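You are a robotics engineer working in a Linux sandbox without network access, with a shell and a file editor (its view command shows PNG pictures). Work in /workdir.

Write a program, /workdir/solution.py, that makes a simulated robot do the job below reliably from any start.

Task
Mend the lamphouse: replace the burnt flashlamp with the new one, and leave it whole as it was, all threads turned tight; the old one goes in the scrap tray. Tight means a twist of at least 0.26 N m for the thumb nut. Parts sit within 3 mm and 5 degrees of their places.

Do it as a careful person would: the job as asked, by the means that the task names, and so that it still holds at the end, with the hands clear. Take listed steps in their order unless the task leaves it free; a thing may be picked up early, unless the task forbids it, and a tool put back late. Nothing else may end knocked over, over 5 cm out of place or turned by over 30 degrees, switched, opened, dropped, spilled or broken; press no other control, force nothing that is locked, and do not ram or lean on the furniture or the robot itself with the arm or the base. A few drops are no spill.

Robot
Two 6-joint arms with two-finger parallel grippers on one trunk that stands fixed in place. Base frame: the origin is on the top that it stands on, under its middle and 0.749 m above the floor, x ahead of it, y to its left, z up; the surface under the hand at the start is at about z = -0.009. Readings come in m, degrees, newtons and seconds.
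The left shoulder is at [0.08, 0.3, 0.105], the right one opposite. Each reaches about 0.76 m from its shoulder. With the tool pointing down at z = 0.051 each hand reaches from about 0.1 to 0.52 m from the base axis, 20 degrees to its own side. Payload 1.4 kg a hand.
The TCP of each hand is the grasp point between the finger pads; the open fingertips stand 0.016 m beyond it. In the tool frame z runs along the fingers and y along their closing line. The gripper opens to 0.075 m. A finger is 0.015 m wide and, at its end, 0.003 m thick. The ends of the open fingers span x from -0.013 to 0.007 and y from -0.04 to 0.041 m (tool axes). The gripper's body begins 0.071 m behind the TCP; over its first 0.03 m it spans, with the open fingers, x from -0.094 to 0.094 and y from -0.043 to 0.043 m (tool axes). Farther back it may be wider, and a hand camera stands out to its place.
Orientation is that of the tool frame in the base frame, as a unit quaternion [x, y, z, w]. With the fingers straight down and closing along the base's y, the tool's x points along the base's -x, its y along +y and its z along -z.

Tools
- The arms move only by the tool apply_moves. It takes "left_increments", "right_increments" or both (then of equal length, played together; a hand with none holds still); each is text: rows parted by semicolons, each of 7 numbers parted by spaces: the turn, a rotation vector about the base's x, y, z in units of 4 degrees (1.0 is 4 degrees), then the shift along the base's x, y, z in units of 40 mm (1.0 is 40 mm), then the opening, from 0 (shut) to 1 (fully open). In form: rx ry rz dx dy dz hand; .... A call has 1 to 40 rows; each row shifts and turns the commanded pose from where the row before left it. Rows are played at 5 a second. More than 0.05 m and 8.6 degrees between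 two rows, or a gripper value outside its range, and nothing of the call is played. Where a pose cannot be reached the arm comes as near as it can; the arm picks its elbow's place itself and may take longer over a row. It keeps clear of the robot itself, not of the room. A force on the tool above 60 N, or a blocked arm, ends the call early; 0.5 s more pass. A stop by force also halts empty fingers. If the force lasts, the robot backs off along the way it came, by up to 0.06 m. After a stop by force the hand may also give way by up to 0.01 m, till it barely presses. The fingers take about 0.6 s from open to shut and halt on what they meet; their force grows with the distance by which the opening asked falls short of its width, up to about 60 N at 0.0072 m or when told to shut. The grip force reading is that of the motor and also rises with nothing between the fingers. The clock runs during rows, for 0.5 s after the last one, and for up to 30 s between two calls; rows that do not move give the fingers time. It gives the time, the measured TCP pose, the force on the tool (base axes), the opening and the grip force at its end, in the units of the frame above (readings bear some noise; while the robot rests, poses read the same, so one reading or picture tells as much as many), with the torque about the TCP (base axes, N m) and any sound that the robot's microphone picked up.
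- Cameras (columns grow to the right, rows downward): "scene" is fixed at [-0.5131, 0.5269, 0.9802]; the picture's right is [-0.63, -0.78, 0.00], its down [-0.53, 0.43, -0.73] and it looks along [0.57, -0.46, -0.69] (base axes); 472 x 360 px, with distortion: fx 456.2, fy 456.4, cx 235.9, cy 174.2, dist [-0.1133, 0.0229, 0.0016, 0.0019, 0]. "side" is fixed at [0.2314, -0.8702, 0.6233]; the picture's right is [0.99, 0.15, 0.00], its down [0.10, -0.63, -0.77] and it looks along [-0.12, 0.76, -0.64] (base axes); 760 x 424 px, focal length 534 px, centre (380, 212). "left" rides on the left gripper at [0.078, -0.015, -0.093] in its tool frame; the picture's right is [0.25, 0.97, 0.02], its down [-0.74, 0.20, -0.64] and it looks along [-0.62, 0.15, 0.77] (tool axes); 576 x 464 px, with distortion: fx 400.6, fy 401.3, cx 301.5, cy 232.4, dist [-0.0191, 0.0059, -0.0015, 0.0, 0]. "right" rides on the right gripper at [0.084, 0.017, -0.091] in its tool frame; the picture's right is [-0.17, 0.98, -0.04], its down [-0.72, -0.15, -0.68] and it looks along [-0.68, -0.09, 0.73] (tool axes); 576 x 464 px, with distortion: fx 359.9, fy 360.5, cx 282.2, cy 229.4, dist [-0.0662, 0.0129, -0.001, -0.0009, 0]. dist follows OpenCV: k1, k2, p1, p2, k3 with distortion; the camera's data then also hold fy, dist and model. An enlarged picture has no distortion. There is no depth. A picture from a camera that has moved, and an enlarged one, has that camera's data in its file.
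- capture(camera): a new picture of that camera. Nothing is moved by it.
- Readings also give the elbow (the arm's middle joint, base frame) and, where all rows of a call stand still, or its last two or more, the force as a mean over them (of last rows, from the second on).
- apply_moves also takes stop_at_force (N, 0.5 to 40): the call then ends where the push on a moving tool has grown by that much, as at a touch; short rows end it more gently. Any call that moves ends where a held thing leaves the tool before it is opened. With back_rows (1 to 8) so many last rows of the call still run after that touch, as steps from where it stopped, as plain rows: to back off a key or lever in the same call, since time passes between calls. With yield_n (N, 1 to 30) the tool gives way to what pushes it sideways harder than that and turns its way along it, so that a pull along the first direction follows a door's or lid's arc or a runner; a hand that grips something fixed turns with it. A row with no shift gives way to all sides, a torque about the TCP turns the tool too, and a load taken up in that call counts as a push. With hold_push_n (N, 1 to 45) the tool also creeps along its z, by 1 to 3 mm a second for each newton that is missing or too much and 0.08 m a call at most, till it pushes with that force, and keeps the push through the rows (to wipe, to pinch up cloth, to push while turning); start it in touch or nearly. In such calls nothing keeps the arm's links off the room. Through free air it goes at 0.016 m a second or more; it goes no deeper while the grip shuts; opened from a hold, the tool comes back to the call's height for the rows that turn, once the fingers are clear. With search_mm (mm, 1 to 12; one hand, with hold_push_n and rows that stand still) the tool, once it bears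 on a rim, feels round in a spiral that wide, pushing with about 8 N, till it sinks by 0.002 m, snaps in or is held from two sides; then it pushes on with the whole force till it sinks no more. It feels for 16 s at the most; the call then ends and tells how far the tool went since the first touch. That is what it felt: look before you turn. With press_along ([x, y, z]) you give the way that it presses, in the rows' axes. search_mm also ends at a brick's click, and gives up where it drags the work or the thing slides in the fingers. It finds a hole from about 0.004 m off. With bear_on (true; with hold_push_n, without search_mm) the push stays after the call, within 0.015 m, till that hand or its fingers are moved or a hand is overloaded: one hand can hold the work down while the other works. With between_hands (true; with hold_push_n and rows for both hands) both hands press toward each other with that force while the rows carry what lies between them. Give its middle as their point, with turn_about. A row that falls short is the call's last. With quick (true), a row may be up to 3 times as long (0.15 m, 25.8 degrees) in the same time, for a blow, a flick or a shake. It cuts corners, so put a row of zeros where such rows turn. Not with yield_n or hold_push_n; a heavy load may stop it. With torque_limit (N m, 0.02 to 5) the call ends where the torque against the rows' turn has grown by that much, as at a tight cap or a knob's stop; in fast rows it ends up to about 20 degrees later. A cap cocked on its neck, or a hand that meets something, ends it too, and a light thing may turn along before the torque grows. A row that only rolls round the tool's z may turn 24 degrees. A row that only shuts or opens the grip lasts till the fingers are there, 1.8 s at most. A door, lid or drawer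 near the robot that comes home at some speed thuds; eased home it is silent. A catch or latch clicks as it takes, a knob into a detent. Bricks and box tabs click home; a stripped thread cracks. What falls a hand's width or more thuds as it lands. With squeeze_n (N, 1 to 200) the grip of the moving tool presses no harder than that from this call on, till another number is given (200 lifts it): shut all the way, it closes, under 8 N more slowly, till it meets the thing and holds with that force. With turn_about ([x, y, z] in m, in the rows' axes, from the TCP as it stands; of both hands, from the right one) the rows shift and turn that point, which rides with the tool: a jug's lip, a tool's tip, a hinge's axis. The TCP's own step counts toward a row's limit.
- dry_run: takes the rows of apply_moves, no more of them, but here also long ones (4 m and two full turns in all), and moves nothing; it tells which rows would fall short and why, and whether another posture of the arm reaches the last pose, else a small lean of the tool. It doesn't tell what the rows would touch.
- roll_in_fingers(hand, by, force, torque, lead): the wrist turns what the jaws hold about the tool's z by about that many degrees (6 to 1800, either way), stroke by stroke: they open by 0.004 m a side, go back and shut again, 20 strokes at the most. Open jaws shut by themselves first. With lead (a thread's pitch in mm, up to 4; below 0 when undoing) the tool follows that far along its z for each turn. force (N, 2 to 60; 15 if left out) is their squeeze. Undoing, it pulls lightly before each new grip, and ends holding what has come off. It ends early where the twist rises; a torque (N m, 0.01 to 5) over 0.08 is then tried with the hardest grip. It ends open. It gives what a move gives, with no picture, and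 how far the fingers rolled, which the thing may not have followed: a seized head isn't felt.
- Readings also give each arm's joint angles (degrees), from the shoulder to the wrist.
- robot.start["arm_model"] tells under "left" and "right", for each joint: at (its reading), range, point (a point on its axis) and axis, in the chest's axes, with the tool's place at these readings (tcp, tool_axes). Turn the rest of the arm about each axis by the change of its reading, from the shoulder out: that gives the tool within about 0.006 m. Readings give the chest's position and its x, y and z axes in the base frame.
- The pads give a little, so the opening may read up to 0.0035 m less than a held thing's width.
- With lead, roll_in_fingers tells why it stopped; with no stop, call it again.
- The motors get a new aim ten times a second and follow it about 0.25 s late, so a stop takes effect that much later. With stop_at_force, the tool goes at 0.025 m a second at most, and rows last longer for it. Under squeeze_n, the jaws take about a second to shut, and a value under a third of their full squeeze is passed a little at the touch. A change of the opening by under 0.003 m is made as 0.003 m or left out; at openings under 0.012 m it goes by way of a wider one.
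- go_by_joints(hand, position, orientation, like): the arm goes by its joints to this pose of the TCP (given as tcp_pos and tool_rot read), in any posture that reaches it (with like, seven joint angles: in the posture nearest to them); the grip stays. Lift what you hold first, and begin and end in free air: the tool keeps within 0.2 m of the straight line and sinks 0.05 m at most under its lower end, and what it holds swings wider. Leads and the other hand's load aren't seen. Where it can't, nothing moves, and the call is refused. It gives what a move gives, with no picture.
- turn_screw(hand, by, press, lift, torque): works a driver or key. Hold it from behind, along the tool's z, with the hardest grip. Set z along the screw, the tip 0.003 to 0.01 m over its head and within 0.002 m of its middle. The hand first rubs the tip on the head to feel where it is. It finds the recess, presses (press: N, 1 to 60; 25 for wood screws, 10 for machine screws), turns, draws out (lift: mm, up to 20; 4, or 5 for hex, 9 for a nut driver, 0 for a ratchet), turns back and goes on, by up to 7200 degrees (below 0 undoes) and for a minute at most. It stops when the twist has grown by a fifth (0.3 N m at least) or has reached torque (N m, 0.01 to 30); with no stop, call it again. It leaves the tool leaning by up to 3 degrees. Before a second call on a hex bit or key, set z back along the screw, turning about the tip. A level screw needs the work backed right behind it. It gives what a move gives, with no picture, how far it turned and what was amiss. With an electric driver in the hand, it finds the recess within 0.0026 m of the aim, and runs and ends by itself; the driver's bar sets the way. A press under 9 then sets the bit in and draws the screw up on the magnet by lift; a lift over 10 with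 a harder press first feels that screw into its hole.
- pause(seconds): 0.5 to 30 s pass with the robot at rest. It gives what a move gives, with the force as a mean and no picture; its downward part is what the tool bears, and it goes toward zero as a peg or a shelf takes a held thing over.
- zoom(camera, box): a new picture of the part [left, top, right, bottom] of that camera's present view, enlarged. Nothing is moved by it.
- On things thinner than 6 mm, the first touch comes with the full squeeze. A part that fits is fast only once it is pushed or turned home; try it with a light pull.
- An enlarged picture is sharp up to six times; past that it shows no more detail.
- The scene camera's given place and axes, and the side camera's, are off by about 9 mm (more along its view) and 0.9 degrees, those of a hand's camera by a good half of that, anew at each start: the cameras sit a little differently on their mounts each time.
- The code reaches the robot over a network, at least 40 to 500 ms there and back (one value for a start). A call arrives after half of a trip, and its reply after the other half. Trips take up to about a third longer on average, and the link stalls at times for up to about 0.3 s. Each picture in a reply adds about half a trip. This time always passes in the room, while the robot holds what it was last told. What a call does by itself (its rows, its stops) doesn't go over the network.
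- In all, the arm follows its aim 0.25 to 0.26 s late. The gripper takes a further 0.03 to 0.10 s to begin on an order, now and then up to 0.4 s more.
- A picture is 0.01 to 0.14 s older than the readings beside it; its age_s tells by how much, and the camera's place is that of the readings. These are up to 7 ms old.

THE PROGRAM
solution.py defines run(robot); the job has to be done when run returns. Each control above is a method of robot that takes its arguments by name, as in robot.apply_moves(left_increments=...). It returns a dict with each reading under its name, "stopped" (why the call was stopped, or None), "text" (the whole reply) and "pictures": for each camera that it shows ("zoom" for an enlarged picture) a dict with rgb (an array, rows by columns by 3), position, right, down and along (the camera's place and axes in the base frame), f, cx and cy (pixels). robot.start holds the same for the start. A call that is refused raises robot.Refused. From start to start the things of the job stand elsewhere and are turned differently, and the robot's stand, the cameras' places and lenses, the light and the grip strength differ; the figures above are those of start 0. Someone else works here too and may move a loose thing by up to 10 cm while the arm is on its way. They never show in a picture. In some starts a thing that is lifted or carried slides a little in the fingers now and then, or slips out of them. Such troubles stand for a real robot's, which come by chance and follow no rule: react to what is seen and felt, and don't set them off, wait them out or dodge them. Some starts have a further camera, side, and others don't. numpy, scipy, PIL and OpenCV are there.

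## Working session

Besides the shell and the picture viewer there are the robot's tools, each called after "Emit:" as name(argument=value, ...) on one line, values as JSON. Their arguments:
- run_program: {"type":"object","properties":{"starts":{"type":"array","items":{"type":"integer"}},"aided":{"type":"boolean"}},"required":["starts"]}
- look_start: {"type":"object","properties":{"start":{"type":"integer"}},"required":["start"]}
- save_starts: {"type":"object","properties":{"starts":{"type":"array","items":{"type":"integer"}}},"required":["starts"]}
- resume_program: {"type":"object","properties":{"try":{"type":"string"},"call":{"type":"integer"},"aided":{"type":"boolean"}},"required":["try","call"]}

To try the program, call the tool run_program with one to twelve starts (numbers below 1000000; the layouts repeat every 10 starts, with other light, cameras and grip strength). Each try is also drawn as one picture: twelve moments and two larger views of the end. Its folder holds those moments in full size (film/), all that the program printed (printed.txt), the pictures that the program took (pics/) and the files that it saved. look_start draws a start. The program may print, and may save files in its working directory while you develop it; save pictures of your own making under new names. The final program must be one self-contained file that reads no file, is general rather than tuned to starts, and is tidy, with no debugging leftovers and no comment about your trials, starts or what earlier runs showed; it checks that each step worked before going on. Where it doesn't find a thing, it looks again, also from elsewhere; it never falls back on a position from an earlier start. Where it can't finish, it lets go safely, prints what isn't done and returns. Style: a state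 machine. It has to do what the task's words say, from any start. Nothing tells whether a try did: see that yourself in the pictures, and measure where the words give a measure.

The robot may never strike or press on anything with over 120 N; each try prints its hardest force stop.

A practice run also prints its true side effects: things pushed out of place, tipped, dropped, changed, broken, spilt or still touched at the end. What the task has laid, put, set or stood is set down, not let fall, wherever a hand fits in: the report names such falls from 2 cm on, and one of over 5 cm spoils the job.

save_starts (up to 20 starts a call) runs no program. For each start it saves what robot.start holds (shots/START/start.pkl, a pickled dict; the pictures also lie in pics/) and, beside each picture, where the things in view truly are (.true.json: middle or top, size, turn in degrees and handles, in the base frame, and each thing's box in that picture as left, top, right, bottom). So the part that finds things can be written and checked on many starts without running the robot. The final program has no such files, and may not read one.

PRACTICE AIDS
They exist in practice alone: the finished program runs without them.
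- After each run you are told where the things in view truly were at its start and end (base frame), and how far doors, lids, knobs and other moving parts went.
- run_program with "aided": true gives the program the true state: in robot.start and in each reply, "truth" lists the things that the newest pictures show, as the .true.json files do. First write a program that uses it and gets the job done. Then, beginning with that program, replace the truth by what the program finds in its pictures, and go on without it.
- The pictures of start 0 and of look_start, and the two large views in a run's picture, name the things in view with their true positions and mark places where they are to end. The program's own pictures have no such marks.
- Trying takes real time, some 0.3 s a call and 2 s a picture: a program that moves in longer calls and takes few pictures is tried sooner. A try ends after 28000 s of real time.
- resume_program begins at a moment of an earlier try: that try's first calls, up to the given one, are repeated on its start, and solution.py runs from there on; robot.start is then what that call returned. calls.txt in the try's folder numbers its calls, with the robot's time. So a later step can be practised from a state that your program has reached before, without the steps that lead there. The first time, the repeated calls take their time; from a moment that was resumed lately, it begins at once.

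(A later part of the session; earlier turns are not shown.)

```bash
cd /workdir; mkdir -p dev view; cat > dev/summ.py <<'E'
import json,pickle,sys,os,glob
for s in sorted(int(x) for x in os.listdir('shots')):
    f=f'shots/{s}/pics/000_scene.true.json'
    d=pickle.load(open(f'shots/{s}/start.pkl','rb'))
    print('==',s,list(d['pictures']),d['left_tcp_pos'],d['right_tcp_pos'],'scene',d['pictures']['scene']['position'], 'side', d['pictures'].get('side',{}).get('position'))
    if not os.path.exists(f): continue
    for t in json.load(open(f))['things']:
        if t['name'] in('scrap',): continue
        if 'size' in t: print('   ',t['name'],t.get('centre'),t.get('size'),t.get('yaw'),t.get('tilt'),t.get('foot_top_z'))
E
python3 dev/summ.py | head -150
python3 -c "
from PIL import Image
for cam,w,h,n in (('scene',472,360,4),('side',760,424,3)):
  im=Image.new('RGB',(w*n,h*(12//n)))
  for s in range(12):
    im.paste(Image.open(f'shots/{s}/pics/000_{cam}.png'),((s%n)*w,(s//n)*h))
  im.save(f'view/all_{cam}.png')
"
```

```text
== 0 ['scene', 'right', 'left', 'side'] [0.3964, 0.2956, 0.12] [0.3053, -0.296, 0.1252] scene [-0.5131  0.5269  0.9802] side [ 0.2314 -0.8702  0.6233]
    lamphouse body [0.197, -0.145, 0.033] [0.236, 0.092, 0.083] -71.0 0 [-0.009, 0.074]
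    new flashlamp [0.114, 0.125, 0.012] [0.123, 0.012, 0.012] 58.0 13 [0.004, 0.019]
    reflector hood [0.197, -0.145, 0.04] [0.146, 0.035, 0.029] -71.0 0 [0.026, 0.055]
    clamp plate [0.197, -0.145, 0.064] [0.205, 0.045, 0.018] -71.0 0 [0.055, 0.073]
    thumb nut [0.169, -0.062, 0.073] [0.028, 0.028, 0.016] 103.0 0 [0.064, 0.081]
    thumb nut [0.226, -0.227, 0.072] [0.028, 0.028, 0.016] -31.0 0 [0.064, 0.081]
    scrap tray [0.269, -0.371, 0.005] [0.171, 0.093, 0.027] -78.0 0 [-0.009, 0.018]
    leaflet [0.379, -0.069, 0.124] [0.42, 0.193, 0.265] -81.0 0 [-0.009, 0.256]
    leaflet [0.567, 0.015, 0.124] [0.42, 0.193, 0.265] 99.0 0 [-0.009, 0.256]
    lamp cradle [0.114, 0.125, 0.001] [0.144, 0.049, 0.021] -122.0 0 [-0.009, 0.012]
    cage parts tray [0.528, 0.611, 0.008] [0.142, 0.224, 0.034] -81.0 0 [-0.009, 0.025]
== 1 ['scene', 'right', 'left', 'side'] [0.3049, 0.2952, 0.1277] [0.3985, -0.2959, 0.1192] scene [-0.2169 -0.458   0.7347] side [-0.1084  1.2956  0.4497]
    lamphouse body [0.182, 0.236, 0.028] [0.213, 0.083, 0.075] -112.0 0 [-0.009, 0.066]
    new flashlamp [0.244, 0.429, 0.009] [0.111, 0.011, 0.011] 28.0 13 [0.002, 0.016]
    reflector hood [0.182, 0.236, 0.035] [0.132, 0.032, 0.026] -112.0 0 [0.022, 0.048]
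    clamp plate [0.182, 0.236, 0.057] [0.185, 0.041, 0.017] -112.0 0 [0.048, 0.065]
    thumb nut [0.211, 0.309, 0.063] [0.025, 0.025, 0.015] -112.0 0 [0.055, 0.07]
    thumb nut [0.152, 0.163, 0.064] [0.025, 0.025, 0.015] 12.0 0 [0.057, 0.071]
    leaflet [0.378, 0.164, 0.123] [0.42, 0.193, 0.265] -102.0 0 [-0.009, 0.256]
    lamp cradle [0.244, 0.428, 0.0] [0.13, 0.044, 0.019] -152.0 0 [-0.009, 0.009]
    leaflet [0.584, 0.177, 0.123] [0.42, 0.193, 0.265] 78.0 0 [-0.009, 0.256]
    white tray [0.669, -0.435, 0.004] [0.215, 0.215, 0.028] 78.0 0 [-0.009, 0.018]
    scrap tray [0.163, -0.085, 0.004] [0.17, 0.094, 0.027] -101.0 0 [-0.009, 0.018]
    grating case [0.742, -0.183, 0.004] [0.11, 0.053, 0.028] 161.0 0 [-0.009, 0.018]
== 2 ['scene', 'right', 'left', 'side'] [0.3041, 0.2961, 0.1353] [0.3787, -0.4053, 0.1202] scene [-0.2436 -0.5875  0.7658] side [-0.381   0.3106  0.7658]
    lamphouse body [0.153, 0.0, 0.036] [0.242, 0.095, 0.085] -82.0 0 [-0.006, 0.079]
    new flashlamp [0.186, 0.252, 0.015] [0.126, 0.012, 0.013] 129.0 13 [0.007, 0.022]
    reflector hood [0.153, 0.0, 0.044] [0.149, 0.036, 0.029] -82.0 0 [0.03, 0.059]
    clamp plate [0.153, 0.0, 0.068] [0.21, 0.046, 0.019] -82.0 0 [0.059, 0.078]
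    thumb nut [0.14, 0.089, 0.078] [0.028, 0.028, 0.017] -164.0 0 [0.069, 0.086]
    thumb nut [0.166, -0.088, 0.077] [0.028, 0.028, 0.017] 45.0 0 [0.069, 0.086]
    lamp cradle [0.187, 0.252, 0.004] [0.147, 0.05, 0.021] -51.0 0 [-0.006, 0.015]
    scrap tray [0.239, -0.321, 0.007] [0.173, 0.096, 0.026] -78.0 0 [-0.006, 0.02]
    leaflet [0.353, -0.034, 0.127] [0.42, 0.193, 0.265] -81.0 0 [-0.006, 0.259]
    leaflet [0.541, 0.052, 0.127] [0.42, 0.193, 0.265] 99.0 0 [-0.006, 0.259]
    yellow coax plug [0.252, -0.712, 0.001] [0.014, 0.014, 0.048] -81.0 90 [-0.006, 0.008]
    cage parts tray [0.443, 0.607, 0.012] [0.147, 0.217, 0.036] -112.0 0 [-0.006, 0.03]
    yellow coax plug [0.26, -0.763, 0.001] [0.014, 0.014, 0.048] -81.0 90 [-0.006, 0.008]
== 3 ['scene', 'right', 'left', 'side'] [0.3041, 0.2958, 0.1359] [0.3996, -0.2957, 0.1272] scene [-0.5096 -0.5943  0.9464] side [ 1.0915 -0.284   0.947 ]
    lamphouse body [0.16, 0.123, 0.04] [0.247, 0.097, 0.087] -100.0 0 [-0.004, 0.083]
    new flashlamp [0.212, 0.374, 0.018] [0.129, 0.013, 0.013] 72.0 13 [0.01, 0.025]
    reflector hood [0.16, 0.123, 0.048] [0.153, 0.037, 0.03] -100.0 0 [0.033, 0.063]
    clamp plate [0.16, 0.123, 0.073] [0.215, 0.047, 0.019] -100.0 0 [0.063, 0.082]
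    thumb nut [0.175, 0.213, 0.082] [0.029, 0.029, 0.017] 171.0 0 [0.073, 0.091]
    thumb nut [0.145, 0.033, 0.08] [0.029, 0.029, 0.017] -100.0 0 [0.072, 0.089]
    lamp cradle [0.213, 0.374, 0.007] [0.151, 0.052, 0.022] -108.0 0 [-0.004, 0.018]
    leaflet [0.389, 0.102, 0.129] [0.42, 0.193, 0.265] -101.0 0 [-0.004, 0.262]
    scrap tray [0.18, -0.135, 0.01] [0.179, 0.098, 0.028] -96.0 0 [-0.004, 0.024]
    leaflet [0.595, 0.117, 0.129] [0.42, 0.193, 0.265] 79.0 0 [-0.004, 0.262]
    white tray [0.67, -0.544, 0.011] [0.202, 0.202, 0.029] 52.0 0 [-0.004, 0.025]
    grating case [0.774, -0.256, 0.011] [0.113, 0.054, 0.028] -160.0 0 [-0.004, 0.025]
    yellow coax plug [0.057, -0.498, 0.003] [0.014, 0.014, 0.048] -101.0 90 [-0.004, 0.011]
== 4 ['scene', 'right', 'left', 'side'] [0.3056, 0.2962, 0.1191] [0.3954, -0.2955, 0.1222] scene [-0.2371 -0.383   0.749 ] side [-0.7491 -0.8973  1.0292]
== 5 ['scene', 'right', 'left', 'side'] [0.2918, 0.3744, 0.12] [0.3971, -0.2954, 0.1201] scene [-0.3375 -0.4733  0.6268] side [ 0.5762 -0.3168  0.8447]
    lamphouse body [0.186, 0.088, 0.034] [0.217, 0.085, 0.077] -91.0 0 [-0.004, 0.072]
    new flashlamp [0.187, 0.361, 0.015] [0.113, 0.011, 0.011] 99.0 13 [0.008, 0.021]
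    reflector hood [0.186, 0.088, 0.041] [0.134, 0.032, 0.026] -91.0 0 [0.028, 0.054]
    clamp plate [0.186, 0.089, 0.063] [0.189, 0.042, 0.017] -91.0 0 [0.054, 0.072]
    thumb nut [0.188, 0.169, 0.069] [0.026, 0.026, 0.015] -91.0 0 [0.062, 0.077]
    thumb nut [0.185, 0.008, 0.07] [0.026, 0.026, 0.015] 151.0 0 [0.063, 0.078]
    lamp cradle [0.187, 0.361, 0.005] [0.132, 0.045, 0.019] -81.0 0 [-0.004, 0.015]
    scrap tray [0.206, -0.189, 0.01] [0.178, 0.095, 0.028] -92.0 0 [-0.004, 0.023]
    leaflet [0.378, 0.084, 0.128] [0.42, 0.193, 0.265] -92.0 0 [-0.004, 0.261]
    leaflet [0.579, 0.13, 0.128] [0.42, 0.193, 0.265] 88.0 0 [-0.004, 0.261]
    white tray [0.765, -0.458, 0.011] [0.201, 0.201, 0.03] 88.0 0 [-0.004, 0.026]
== 6 ['scene', 'right', 'left', 'side'] [0.3042, 0.2959, 0.1328] [0.3965, -0.2956, 0.1205] scene [-0.1002 -0.2963  0.9046] side [-0.6362 -0.7053  0.5303]
    lamphouse body [0.231, 0.127, 0.038] [0.247, 0.097, 0.087] -105.0 0 [-0.005, 0.082]
    new flashlamp [0.25, 0.413, 0.016] [0.129, 0.013, 0.013] 79.0 13 [0.008, 0.024]
    reflector hood [0.231, 0.127, 0.046] [0.152, 0.036, 0.03] -105.0 0 [0.031, 0.061]
    clamp plate [0.231, 0.127, 0.071] [0.215, 0.047, 0.019] -105.0 0 [0.061, 0.081]
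    thumb nut [0.254, 0.215, 0.078] [0.029, 0.029, 0.017] -105.0 0 [0.07, 0.087]
    thumb nut [0.208, 0.039, 0.079] [0.029, 0.029, 0.017] -126.0 0 [0.071, 0.088]
    lamp cradle [0.251, 0.412, 0.006] [0.15, 0.051, 0.021] -101.0 0 [-0.005, 0.016]
    leaflet [0.395, 0.089, 0.127] [0.42, 0.193, 0.265] -101.0 0 [-0.005, 0.26]
    scrap tray [0.189, -0.157, 0.009] [0.177, 0.093, 0.028] -94.0 0 [-0.005, 0.023]
    leaflet [0.6, 0.105, 0.127] [0.42, 0.193, 0.265] 79.0 0 [-0.005, 0.26]
    grating case [0.783, -0.252, 0.008] [0.117, 0.056, 0.026] 172.0 0 [-0.005, 0.021]
    white tray [0.742, -0.517, 0.011] [0.2, 0.2, 0.032] 112.0 0 [-0.005, 0.027]
== 7 ['scene', 'right', 'left', 'side'] [0.2909, 0.3741, 0.1379] [0.3969, -0.2952, 0.1198] scene [-0.5557  0.8241  0.8611] side [-0.2926 -0.3356  0.8299]
    lamphouse body [0.135, 0.062, 0.032] [0.236, 0.092, 0.083] -102.0 0 [-0.009, 0.074]
    new flashlamp [0.196, 0.397, 0.011] [0.123, 0.012, 0.012] 110.0 13 [0.004, 0.018]
    reflector hood [0.135, 0.062, 0.04] [0.146, 0.035, 0.029] -102.0 0 [0.026, 0.054]
    clamp plate [0.135, 0.062, 0.064] [0.205, 0.045, 0.018] -102.0 0 [0.054, 0.073]
    thumb nut [0.154, 0.147, 0.071] [0.028, 0.028, 0.016] -102.0 0 [0.062, 0.079]
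    thumb nut [0.116, -0.024, 0.072] [0.028, 0.028, 0.016] 102.0 0 [0.064, 0.08]
    lamp cradle [0.196, 0.396, 0.001] [0.144, 0.049, 0.021] -70.0 0 [-0.009, 0.011]
    scrap tray [0.207, -0.234, 0.005] [0.167, 0.095, 0.028] -93.0 0 [-0.009, 0.018]
    leaflet [0.373, 0.061, 0.123] [0.42, 0.193, 0.265] -91.0 0 [-0.009, 0.256]
    leaflet [0.573, 0.112, 0.123] [0.42, 0.193, 0.265] 89.0 0 [-0.009, 0.256]
    yellow coax plug [0.155, -0.59, -0.002] [0.014, 0.014, 0.048] -91.0 90 [-0.01, 0.005]
    white tray [0.773, -0.471, 0.007] [0.188, 0.188, 0.032] 89.0 0 [-0.009, 0.023]
    grating case [0.814, -0.25, 0.005] [0.121, 0.058, 0.028] 125.0 0 [-0.009, 0.019]
    yellow coax plug [0.154, -0.642, -0.002] [0.014, 0.014, 0.048] -91.0 90 [-0.01, 0.005]
== 8 ['scene', 'right', 'left', 'side'] [0.3051, 0.2973, 0.1239] [0.3974, -0.2955, 0.1201] scene [-0.3473 -0.4317  1.1356] side [ 0.8445 -0.268   1.1361]
    lamphouse body [0.207, 0.04, 0.037] [0.228, 0.089, 0.08] -103.0 0 [-0.003, 0.077]
    new flashlamp [0.285, 0.358, 0.017] [0.119, 0.012, 0.012] 132.0 13 [0.01, 0.024]
    reflector hood [0.207, 0.04, 0.044] [0.141, 0.034, 0.028] -103.0 0 [0.031, 0.058]
    clamp plate [0.207, 0.04, 0.067] [0.198, 0.044, 0.018] -103.0 0 [0.058, 0.076]
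    thumb nut [0.226, 0.122, 0.076] [0.027, 0.027, 0.016] 125.0 0 [0.068, 0.084]
    thumb nut [0.187, -0.042, 0.075] [0.027, 0.027, 0.016] 174.0 0 [0.067, 0.083]
    lamp cradle [0.285, 0.358, 0.007] [0.139, 0.048, 0.02] -48.0 0 [-0.003, 0.017]
    scrap tray [0.198, -0.227, 0.011] [0.177, 0.093, 0.028] -91.0 0 [-0.003, 0.025]
    leaflet [0.381, 0.045, 0.13] [0.42, 0.193, 0.265] -96.0 0 [-0.003, 0.262]
    leaflet [0.584, 0.08, 0.13] [0.42, 0.193, 0.265] 84.0 0 [-0.003, 0.262]
    grating case [0.807, -0.316, 0.01] [0.111, 0.053, 0.026] 129.0 0 [-0.003, 0.023]
    yellow coax plug [0.109, -0.585, 0.004] [0.014, 0.014, 0.048] -96.0 90 [-0.003, 0.011]
== 9 ['scene', 'right', 'left', 'side'] [0.3071, 0.2961, 0.1169] [0.3969, -0.2954, 0.1202] scene [-0.2774 -0.2041  0.8377] side [ 0.0075 -0.868   1.4755]
    lamphouse body [0.236, 0.177, 0.037] [0.246, 0.096, 0.086] -107.0 0 [-0.006, 0.08]
    new flashlamp [0.23, 0.421, 0.015] [0.128, 0.012, 0.013] 56.0 13 [0.008, 0.023]
    reflector hood [0.236, 0.177, 0.045] [0.152, 0.036, 0.03] -107.0 0 [0.03, 0.06]
    clamp plate [0.236, 0.177, 0.07] [0.214, 0.047, 0.019] -107.0 0 [0.06, 0.079]
    thumb nut [0.262, 0.264, 0.078] [0.029, 0.029, 0.017] 35.0 0 [0.069, 0.086]
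    thumb nut [0.209, 0.09, 0.078] [0.029, 0.029, 0.017] 35.0 0 [0.069, 0.086]
    lamp cradle [0.23, 0.421, 0.005] [0.15, 0.051, 0.021] -124.0 0 [-0.006, 0.015]
    leaflet [0.395, 0.125, 0.127] [0.42, 0.193, 0.265] -105.0 0 [-0.006, 0.259]
    scrap tray [0.168, -0.105, 0.007] [0.17, 0.096, 0.027] -105.0 0 [-0.006, 0.021]
    white tray [0.627, -0.511, 0.008] [0.191, 0.191, 0.028] 103.0 0 [-0.006, 0.022]
    leaflet [0.601, 0.127, 0.127] [0.42, 0.193, 0.265] 75.0 0 [-0.006, 0.259]
    grating case [0.732, -0.283, 0.008] [0.121, 0.058, 0.028] 138.0 0 [-0.006, 0.022]
== 10 ['scene', 'right', 'left', 'side'] [0.3962, 0.2957, 0.1201] [0.3052, -0.2962, 0.1254] scene [-0.3422  0.2626  0.7888] side [ 1.0671 -0.2902  1.0309]
    lamphouse body [0.197, -0.145, 0.033] [0.236, 0.092, 0.083] -71.0 0 [-0.009, 0.074]
    new flashlamp [0.114, 0.125, 0.012] [0.123, 0.012, 0.012] 58.0 13 [0.004, 0.019]
    reflector hood [0.197, -0.145, 0.04] [0.146, 0.035, 0.029] -71.0 0 [0.026, 0.055]
    clamp plate [0.197, -0.145, 0.064] [0.205, 0.045, 0.018] -71.0 0 [0.055, 0.073]
    thumb nut [0.169, -0.062, 0.073] [0.028, 0.028, 0.016] 103.0 0 [0.064, 0.081]
    thumb nut [0.226, -0.227, 0.072] [0.028, 0.028, 0.016] -31.0 0 [0.064, 0.081]
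    scrap tray [0.269, -0.371, 0.005] [0.171, 0.093, 0.027] -78.0 0 [-0.009, 0.018]
    leaflet [0.379, -0.069, 0.124] [0.42, 0.193, 0.265] -81.0 0 [-0.009, 0.256]
    leaflet [0.567, 0.015, 0.124] [0.42, 0.193, 0.265] 99.0 0 [-0.009, 0.256]
    lamp cradle [0.114, 0.125, 0.001] [0.144, 0.049, 0.021] -122.0 0 [-0.009, 0.012]
    cage parts tray [0.528, 0.611, 0.008] [0.142, 0.224, 0.034] -81.0 0 [-0.009, 0.025]
== 11 ['scene', 'right', 'left', 'side'] [0.3051, 0.2954, 0.1277] [0.3984, -0.2957, 0.1191] scene [-0.4754 -0.7326  0.805 ] side [0.4857 1.1534 0.8044]
    lamphouse body [0.182, 0.236, 0.028] [0.213, 0.083, 0.075] -112.0 0 [-0.009, 0.066]
    new flashlamp [0.244, 0.429, 0.009] [0.111, 0.011, 0.011] 28.0 13 [0.002, 0.016]
    reflector hood [0.182, 0.236, 0.035] [0.132, 0.032, 0.026] -112.0 0 [0.022, 0.048]
    clamp plate [0.182, 0.236, 0.057] [0.185, 0.041, 0.017] -112.0 0 [0.048, 0.065]
    thumb nut [0.211, 0.309, 0.063] [0.025, 0.025, 0.015] -112.0 0 [0.055, 0.07]
    thumb nut [0.152, 0.163, 0.064] [0.025, 0.025, 0.015] 12.0 0 [0.057, 0.071]
    leaflet [0.378, 0.164, 0.123] [0.42, 0.193, 0.265] -102.0 0 [-0.009, 0.256]
    lamp cradle [0.244, 0.428, 0.0] [0.13, 0.044, 0.019] -152.0 0 [-0.009, 0.009]
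    leaflet [0.584, 0.177, 0.123] [0.42, 0.193, 0.265] 78.0 0 [-0.009, 0.256]
    white tray [0.669, -0.435, 0.004] [0.215, 0.215, 0.028] 78.0 0 [-0.009, 0.018]
    scrap tray [0.163, -0.085, 0.004] [0.17, 0.094, 0.027] -101.0 0 [-0.009, 0.018]
    grating case [0.742, -0.183, 0.004] [0.11, 0.053, 0.028] 161.0 0 [-0.009, 0.018]
    yellow coax plug [0.04, -0.433, -0.002] [0.014, 0.014, 0.048] -102.0 90 [-0.01, 0.005]
== 12 ['scene', 'right', 'left', 'side'] [0.3041, 0.2964, 0.1352] [0.3787, -0.4054, 0.1202] scene [-0.2525  0.254   0.8882] side [ 0.6552 -0.0221  0.8774]
    lamphouse body [0.153, 0.0, 0.036] [0.242, 0.095, 0.085] -82.0 0 [-0.006, 0.079]
    new flashlamp [0.186, 0.252, 0.015] [0.126, 0.012, 0.013] 129.0 13 [0.007, 0.022]
    reflector hood [0.153, 0.0, 0.044] [0.149, 0.036, 0.029] -82.0 0 [0.03, 0.059]
```

View /workdir/view/all_scene.png

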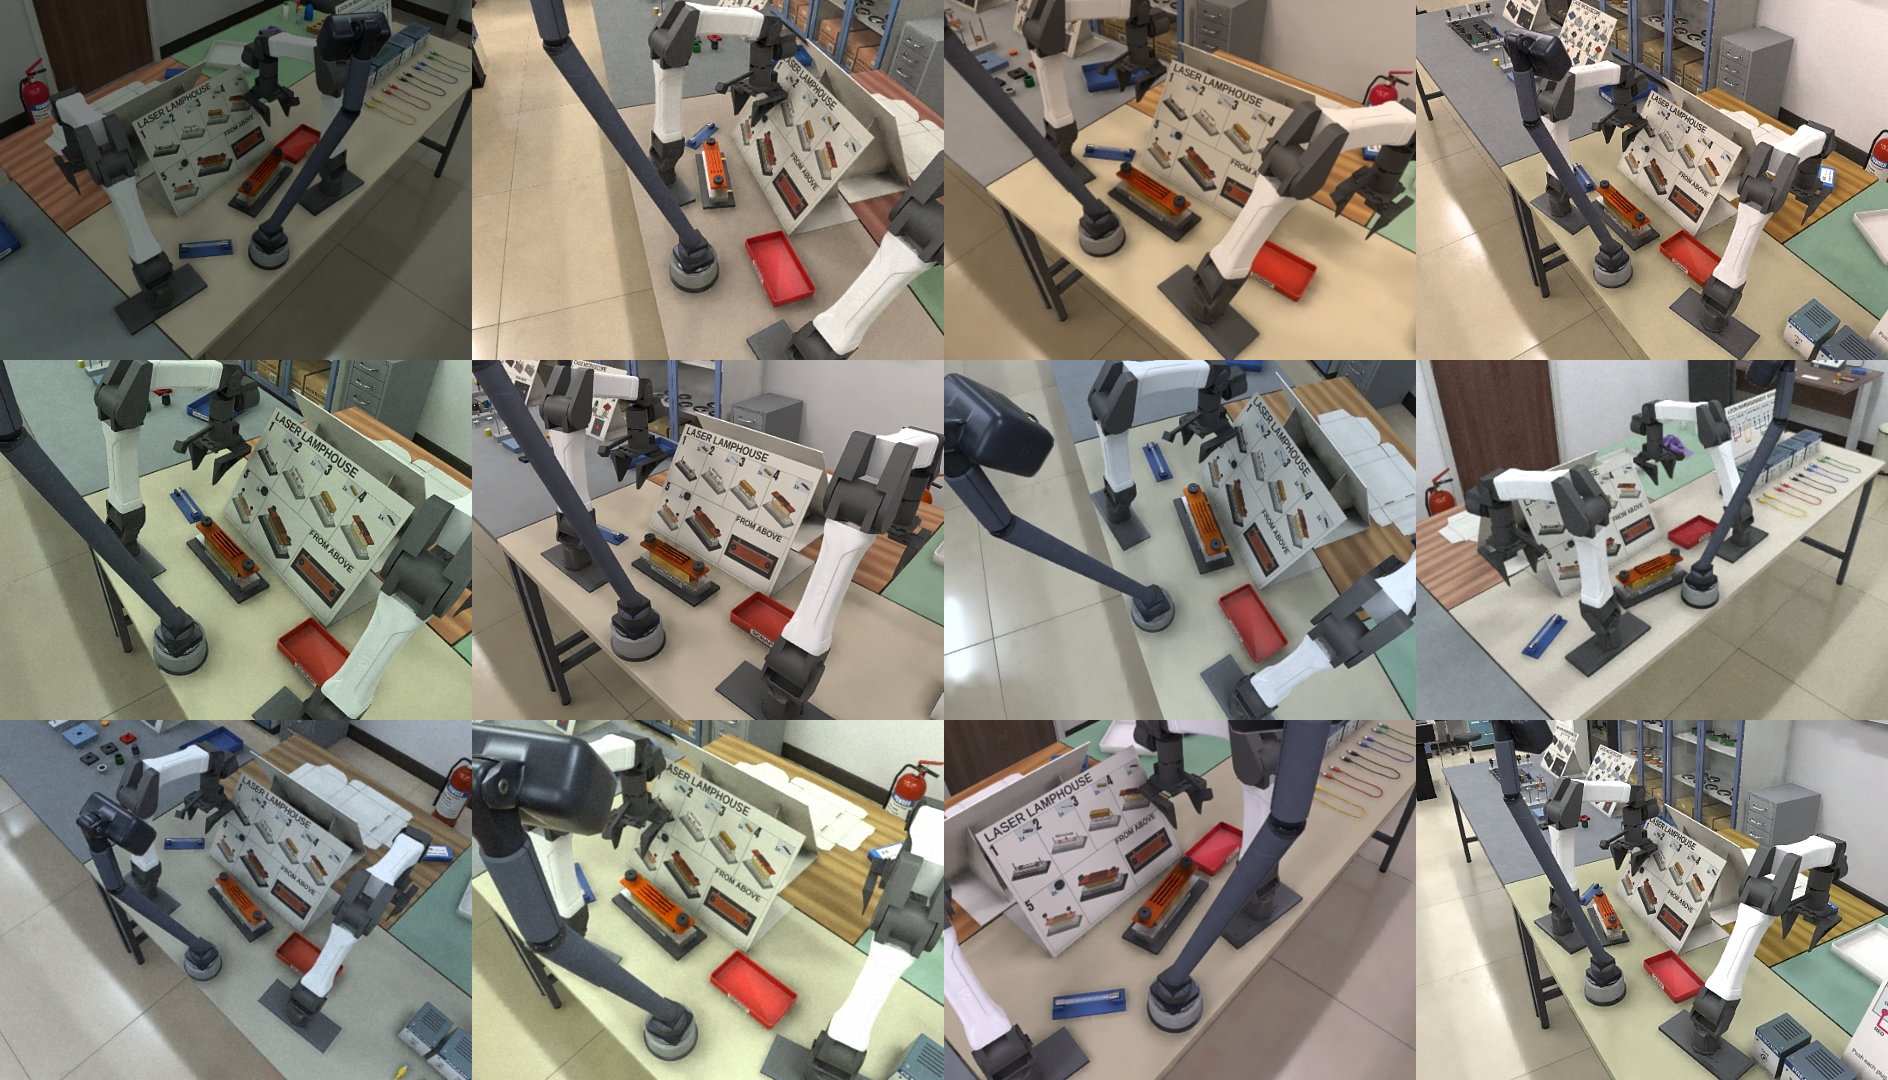

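View /workdir/view/all_side.png

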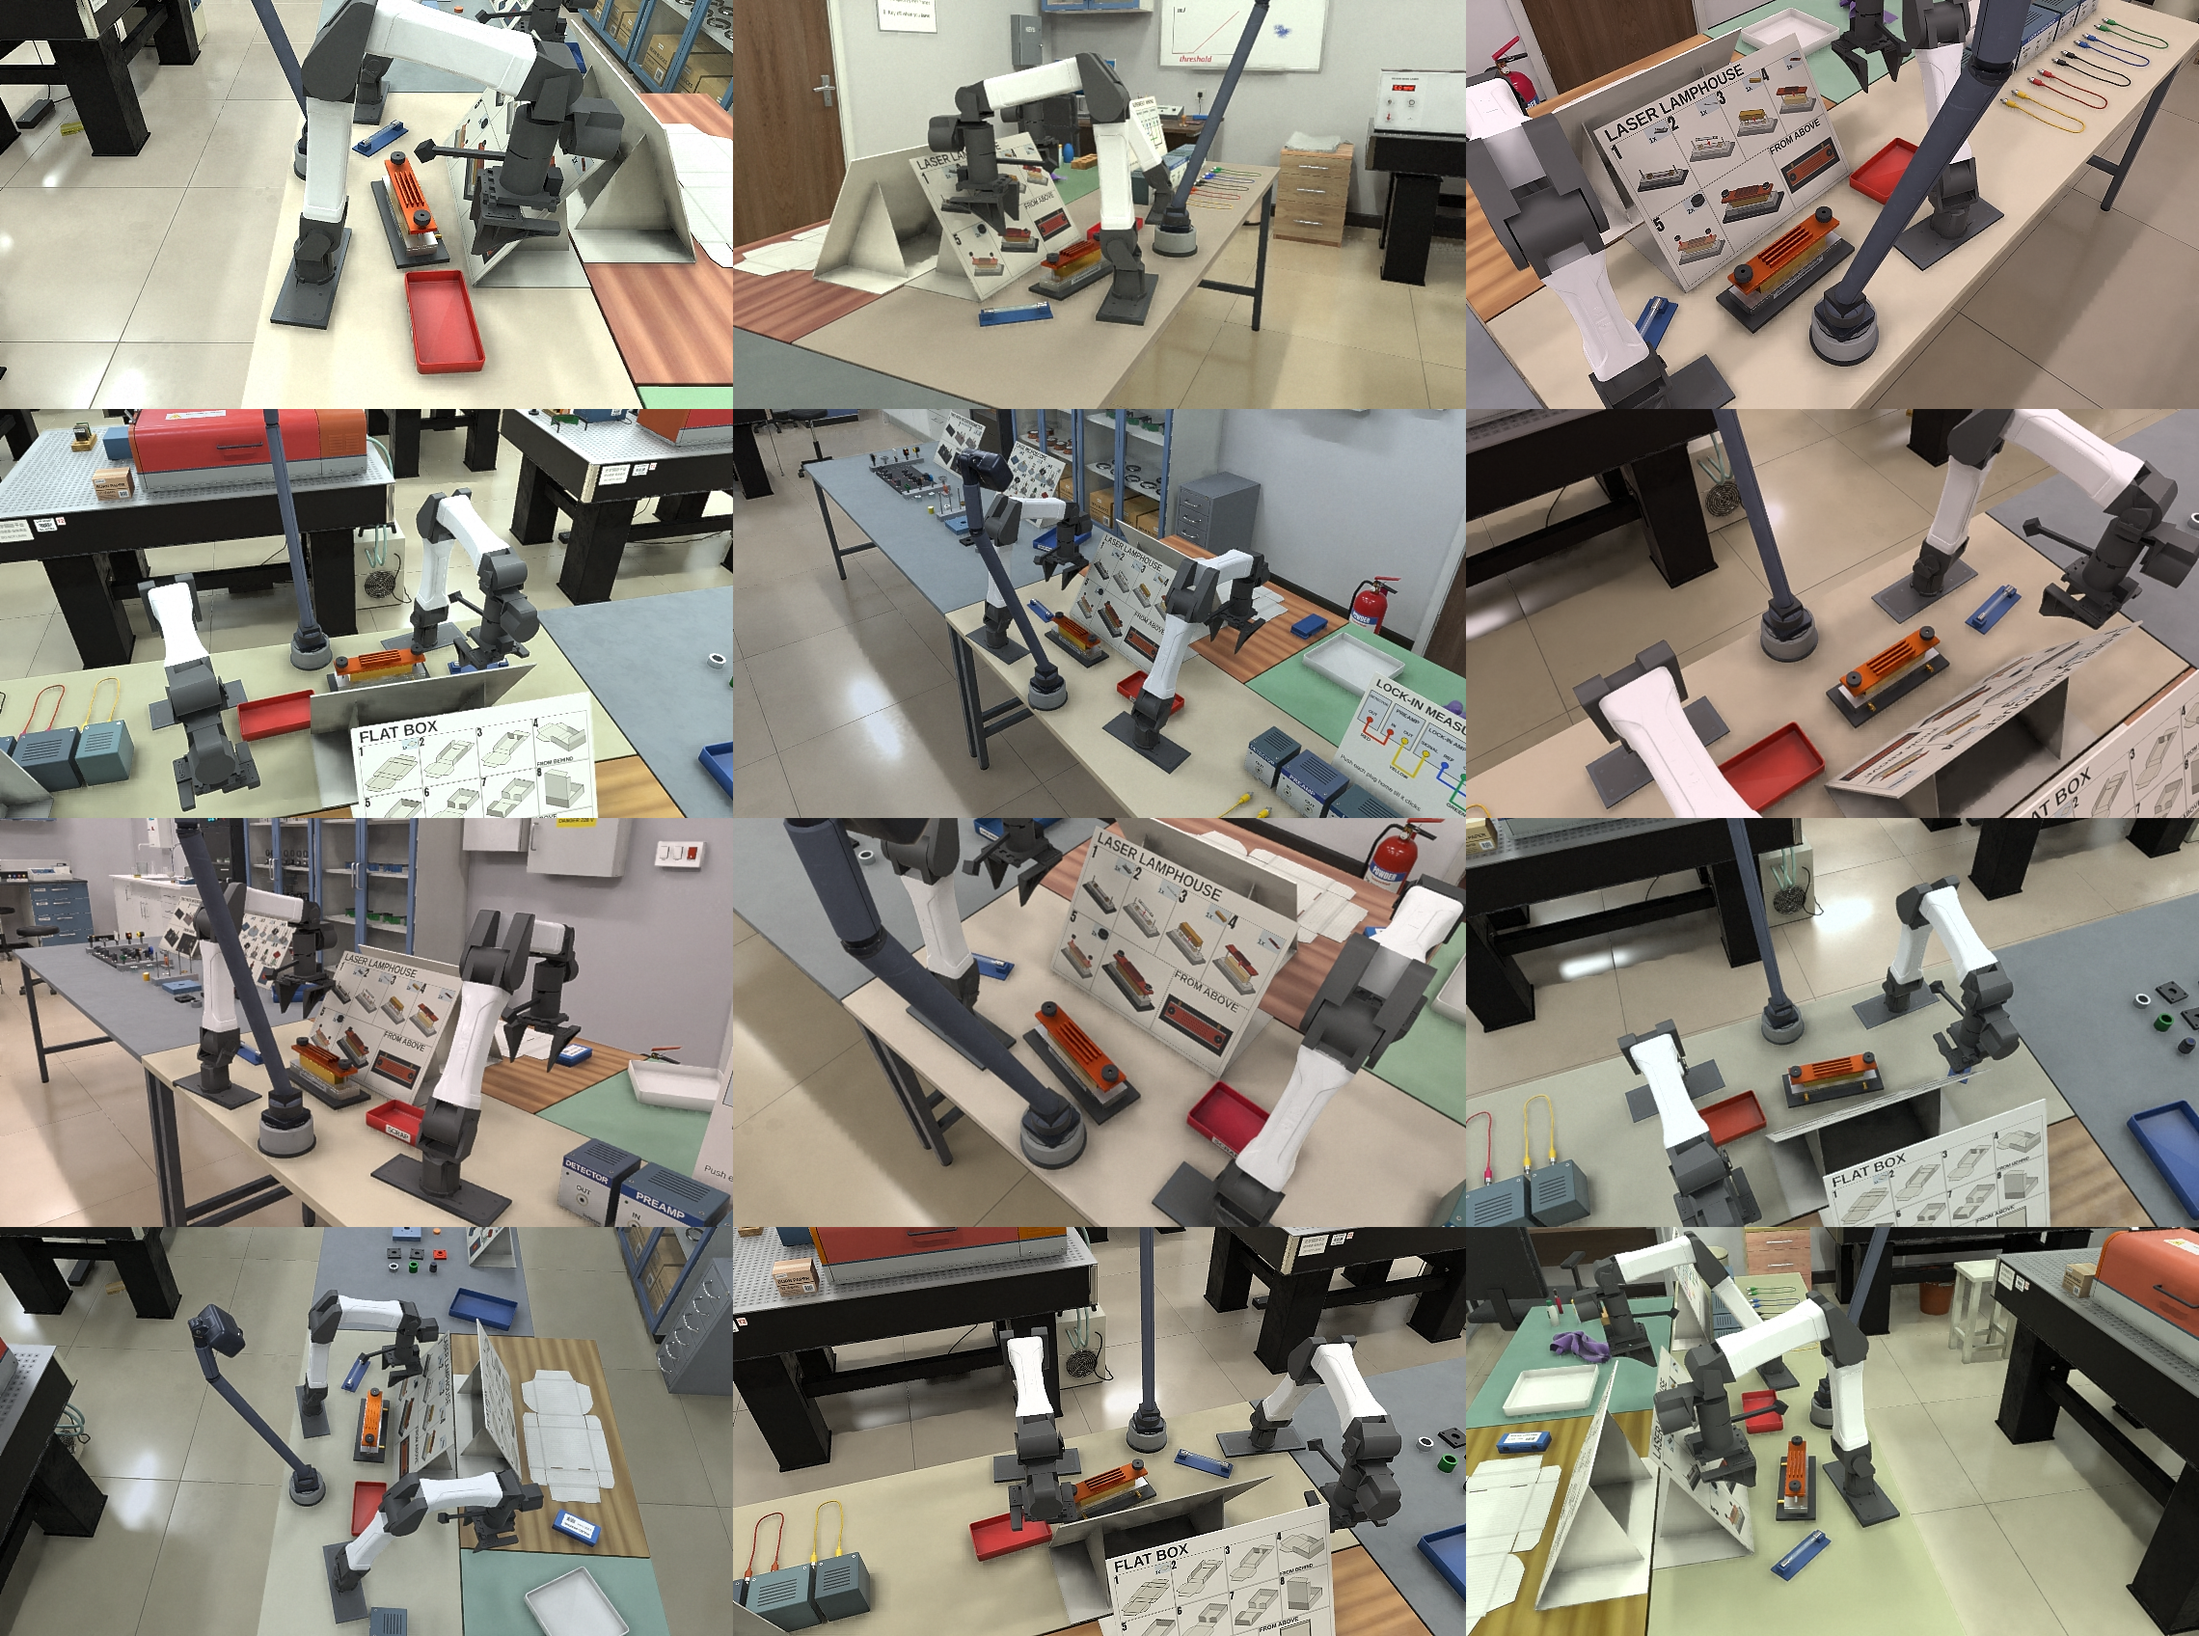

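```bash
cd /workdir; cat > solution.py <<'E'
import numpy as np
def run(robot):
    print(dir(robot))
    for box in ([130,60,400,300],[160,120,260,210],[220,100,320,190],[290,60,390,150],[180,200,280,300],[240,160,340,250],[310,130,410,220],[250,200,410,350],[160,290,240,370]):
        r=robot.zoom(camera='side',box=box)
        p=r['pictures']['zoom']
        print({a:(b.shape if a=='rgb' else b) for a,b in p.items()})
    print(r['text'])
    print(r.get('truth'))
E
```

```text
(no output)
```

Emit:
run_program(starts=[2], aided=true)

```text
start 2: the program ran to its end; ended at 1 s after 9 calls; force stops 0; side effects: none; picture: runs/002_start2/film.png
truly, at the start (base frame, m): lamphouse body middle [0.153, 0.0, 0.036], turned -82.0 degrees; new flashlamp middle [0.186, 0.252, 0.015], turned 129.0 degrees; reflector hood middle [0.153, 0.0, 0.044], turned -82.0 degrees; clamp plate middle [0.153, 0.0, 0.068], turned -82.0 degrees; thumb nut middle [0.14, 0.089, 0.078], turned -164.0 degrees; thumb nut middle [0.166, -0.088, 0.077], turned 45.0 degrees; scrap top [0.239, -0.321, -0.002], turned -78.0 degrees; lamp cradle middle [0.187, 0.252, 0.004], turned -51.0 degrees; scrap tray middle [0.239, -0.321, 0.007], turned -78.0 degrees; leaflet middle [0.353, -0.034, 0.127], turned -81.0 degrees; leaflet middle [0.541, 0.052, 0.127], turned 99.0 degrees; yellow coax plug middle [0.252, -0.712, 0.001], turned -81.0 degrees; cage parts tray middle [0.443, 0.607, 0.012], turned -112.0 degrees; yellow coax plug middle [0.26, -0.763, 0.001], turned -81.0 degrees; yellow coax lead middle [0.154, -0.754, -0.003]
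truly, at the end (base frame, m): lamphouse body middle [0.153, 0.0, 0.036], turned -82.0 degrees; new flashlamp middle [0.186, 0.252, 0.015], turned 129.0 degrees; reflector hood middle [0.153, 0.0, 0.044], turned -82.0 degrees; clamp plate middle [0.153, 0.0, 0.068], turned -82.0 degrees; thumb nut middle [0.14, 0.089, 0.078], turned -164.0 degrees; thumb nut middle [0.166, -0.088, 0.077], turned 45.0 degrees; scrap top [0.239, -0.321, -0.002], turned -78.0 degrees; lamp cradle middle [0.187, 0.252, 0.004], turned -51.0 degrees; scrap tray middle [0.239, -0.321, 0.007], turned -78.0 degrees; leaflet middle [0.353, -0.034, 0.127], turned -81.0 degrees; leaflet middle [0.541, 0.052, 0.127], turned 99.0 degrees; yellow coax plug middle [0.252, -0.712, 0.001], turned -81.0 degrees; cage parts tray middle [0.443, 0.607, 0.012], turned -112.0 degrees; yellow coax plug middle [0.26, -0.763, 0.001], turned -81.0 degrees; yellow coax lead middle [0.154, -0.754, -0.003]
 0.042, 'rgb': (424, 760, 3)}
{'position': array([-0.381 ,  0.3106,  0.7658]), 'right': array([-0.6143, -0.789 ,  0.    ]), 'down': array([-0.5511,  0.4291, -0.7157]), 'along': array([ 0.5647, -0.4397, -0.6984]), 'f': 3087.1, 'cx': 1334.0, 'cy': -413.4, 'age_s': 0.085, 'rgb': (424, 760, 3)}
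5.30 times; it has an f, cx and cy of its own
[{'name': 'lamphouse body', 'centre': [0.153, 0.0, 0.036], 'size': [0.242, 0.095, 0.085], 'yaw': -82.0, 'tilt': 0, 'foot_top_z': [-0.006, 0.079]}, {'name': 'new flashlamp', 'centre': [0.186, 0.252, 0.015], 'size': [0.126, 0.012, 0.013], 'yaw': 129.0, 'tilt': 13, 'foot_top_z': [0.007, 0.022]}, {'name': 'reflector hood', 'centre': [0.153, 0.0, 0.044], 'size': [0.149, 0.036, 0.029], 'yaw': -82.0, 'tilt': 0, 'foot_top_z': [0.03, 0.059]}, {'name': 'clamp plate', 'centre': [0.153, 0.0, 0.068], 'size': [0.21, 0.046, 0.019], 'yaw': -82.0, 'tilt': 0, 'foot_top_z': [0.059, 0.078]}, {'name': 'thumb nut', 'centre': [0.14, 0.089, 0.078], 'size': [0.028, 0.028, 0.017], 'yaw': -164.0, 'tilt': 0, 'foot_top_z': [0.069, 0.086]}, {'name': 'thumb nut', 'centre': [0.166, -0.088, 0.077], 'size': [0.028, 0.028, 0.017], 'yaw': 45.0, 'tilt': 0, 'foot_top_z': [0.069, 0.086]}, {'name': 'scrap', 'top': [0.239, -0.321, -0.002], 'size': [0.167, 0.09], 'yaw': -78.0}, {'name': 'lamp cradle', 'centre': [0.187, 0.252, 0.004], 'size': [0.147, 0.05, 0.021], 'yaw': -51.0, 'tilt': 0, 'foot_top_z': [-0.006, 0.015]}, {'name': 'scrap tray', 'centre': [0.239, -0.321, 0.007], 'size': [0.173, 0.096, 0.026], 'yaw': -78.0, 'tilt': 0, 'foot_top_z': [-0.006, 0.02]}, {'name': 'leaflet', 'centre': [0.353, -0.034, 0.127], 'size': [0.42, 0.193, 0.265], 'yaw': -81.0, 'tilt': 0, 'foot_top_z': [-0.006, 0.259]}, {'name': 'leaflet', 'centre': [0.541, 0.052, 0.127], 'size': [0.42, 0.193, 0.265], 'yaw': 99.0, 'tilt': 0, 'foot_top_z': [-0.006, 0.259]}, {'name': 'yellow coax plug', 'centre': [0.252, -0.712, 0.001], 'size': [0.014, 0.014, 0.048], 'yaw': -81.0, 'tilt': 90, 'foot_top_z': [-0.006, 0.008]}, {'name': 'cage parts tray', 'centre': [0.443, 0.607, 0.012], 'size': [0.147, 0.217,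 0.036], 'yaw': -112.0, 'tilt': 0, 'foot_top_z': [-0.006, 0.03]}, {'name': 'yellow coax plug', 'centre': [0.26, -0.763, 0.001], 'size': [0.014, 0.014, 0.048], 'yaw': -81.0, 'tilt': 90, 'foot_top_z': [-0.006, 0.008]}, {'name': 'yellow coax lead', 'centre': [0.154, -0.754, -0.003], 'corners': [[0.094, -0.785, -0.004], [0.239, -0.767, 0.001], [0.23, -0.716, 0.001], [0.087, -0.748, -0.004]], 'top_z': 0.001}]
```

```bash
cd /workdir; ls -R runs/002_start2; head -c 1500 runs/002_start2/printed.txt; cat runs/002_start2/calls.txt; cat > dev/mont.py <<'E'
import sys
from PIL import Image, ImageDraw
out=sys.argv[1]; n=int(sys.argv[2]); fs=sys.argv[3:]
ims=[Image.open(f).convert('RGB') for f in fs]
w=max(i.width for i in ims);h=max(i.height for i in ims)
im=Image.new('RGB',(w*n,h*((len(ims)+n-1)//n)))
for k,i in enumerate(ims):
    ImageDraw.Draw(i).text((3,3),'/'.join(fs[k].split('/')[-3:]),fill=(255,255,0))
    im.paste(i,((k%n)*w,(k//n)*h))
im.save(out)
E
python3 dev/mont.py view/m.png 3 runs/002_start2/pics/*zoom*.png
```

```text
runs/002_start2:
calls.txt
film
film.png
pics
printed.txt
solution.py

runs/002_start2/film:
00_0s.png
01_0s.png
02_0s.png
03_0s.png
04_0s.png
05_0s.png
06_1s.png
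07_1s.png
08_1s.png
09_1s.png
10_1s.png
11_1s.png

runs/002_start2/pics:
000_left.json
000_left.png
000_right.json
000_right.png
000_scene.json
000_scene.png
000_side.json
000_side.png
001_zoom.json
001_zoom.png
002_zoom.json
002_zoom.png
003_zoom.json
003_zoom.png
004_zoom.json
004_zoom.png
005_zoom.json
005_zoom.png
006_zoom.json
006_zoom.png
007_zoom.json
007_zoom.png
008_zoom.json
008_zoom.png
009_zoom.json
009_zoom.png
['Refused', '__class__', '__copy__', '__deepcopy__', '__delattr__', '__dict__', '__dir__', '__doc__', '__eq__', '__firstlineno__', '__format__', '__ge__', '__getattr__', '__getattribute__', '__getstate__', '__gt__', '__hash__', '__init__', '__init_subclass__', '__le__', '__lt__', '__module__', '__ne__', '__new__', '__reduce__', '__reduce_ex__', '__repr__', '__setattr__', '__sizeof__', '__static_attributes__', '__str__', '__subclasshook__', '__weakref__', '_answer', '_n', 'start']
{'position': array([-0.381 ,  0.3106,  0.7658]), 'right': array([-0.6143, -0.789 ,  0.    ]), 'down': array([-0.5511,  0.4291, -0.7157]), 'along': array([ 0.5647, -0.4397, -0.6984]), 'f': 1029.0, 'cx': 583.2, 'cy': 268.5, 'age_s': 0.09, 'rgb': (424, 760, 3)}
{'position': array([-0.381 ,  0.3106,  0.7658]), 'right': array([-0.6143, -0.789 ,  0.    ]), 'down': array([-0.5511,  0.4291, -0.7157]), 'along': array([ 0.5647, -0.4397, -0.6984]), 'f': 2744.1, 'cx': 1180.9, 'cy': 433.4, 'age_s': 0.077, 'rgb': (424, 760, 3)}
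{'position': array([-0.381 ,  0.3106,  0.7658]), 'right': array([-0.6143, -0.789 ,  0.    ]), 'down': array([-0.5511,  0.4291, -0.7157]), 'along': array([ 0.5647, -0.4397, -0.6984]), 'f': 2744.1, 'cx': 898.2, 'cy': 527.6, 'age_s': 0.044, 'rgb': (424, 760, 3)}
{'position': array([-0.381 ,  0.3106,  0.7658]), 'right': array([-0.6143, -0.789 ,  0.    ]), 'down': array([-0.5511,  0.4291, -0.7157]), 'along': array([ 0.5647, -0.4397, -0.6984]), 'f': 2744.1, 'cx': 568.4, 'cy': 716.1, 'age_s': 0.061 0.1 s zoom
2 0.2 s zoom
3 0.3 s zoom
4 0.4 s zoom
5 0.5 s zoom
6 0.6 s zoom
7 0.7 s zoom
8 0.8 s zoom
9 0.9 s zoom
```

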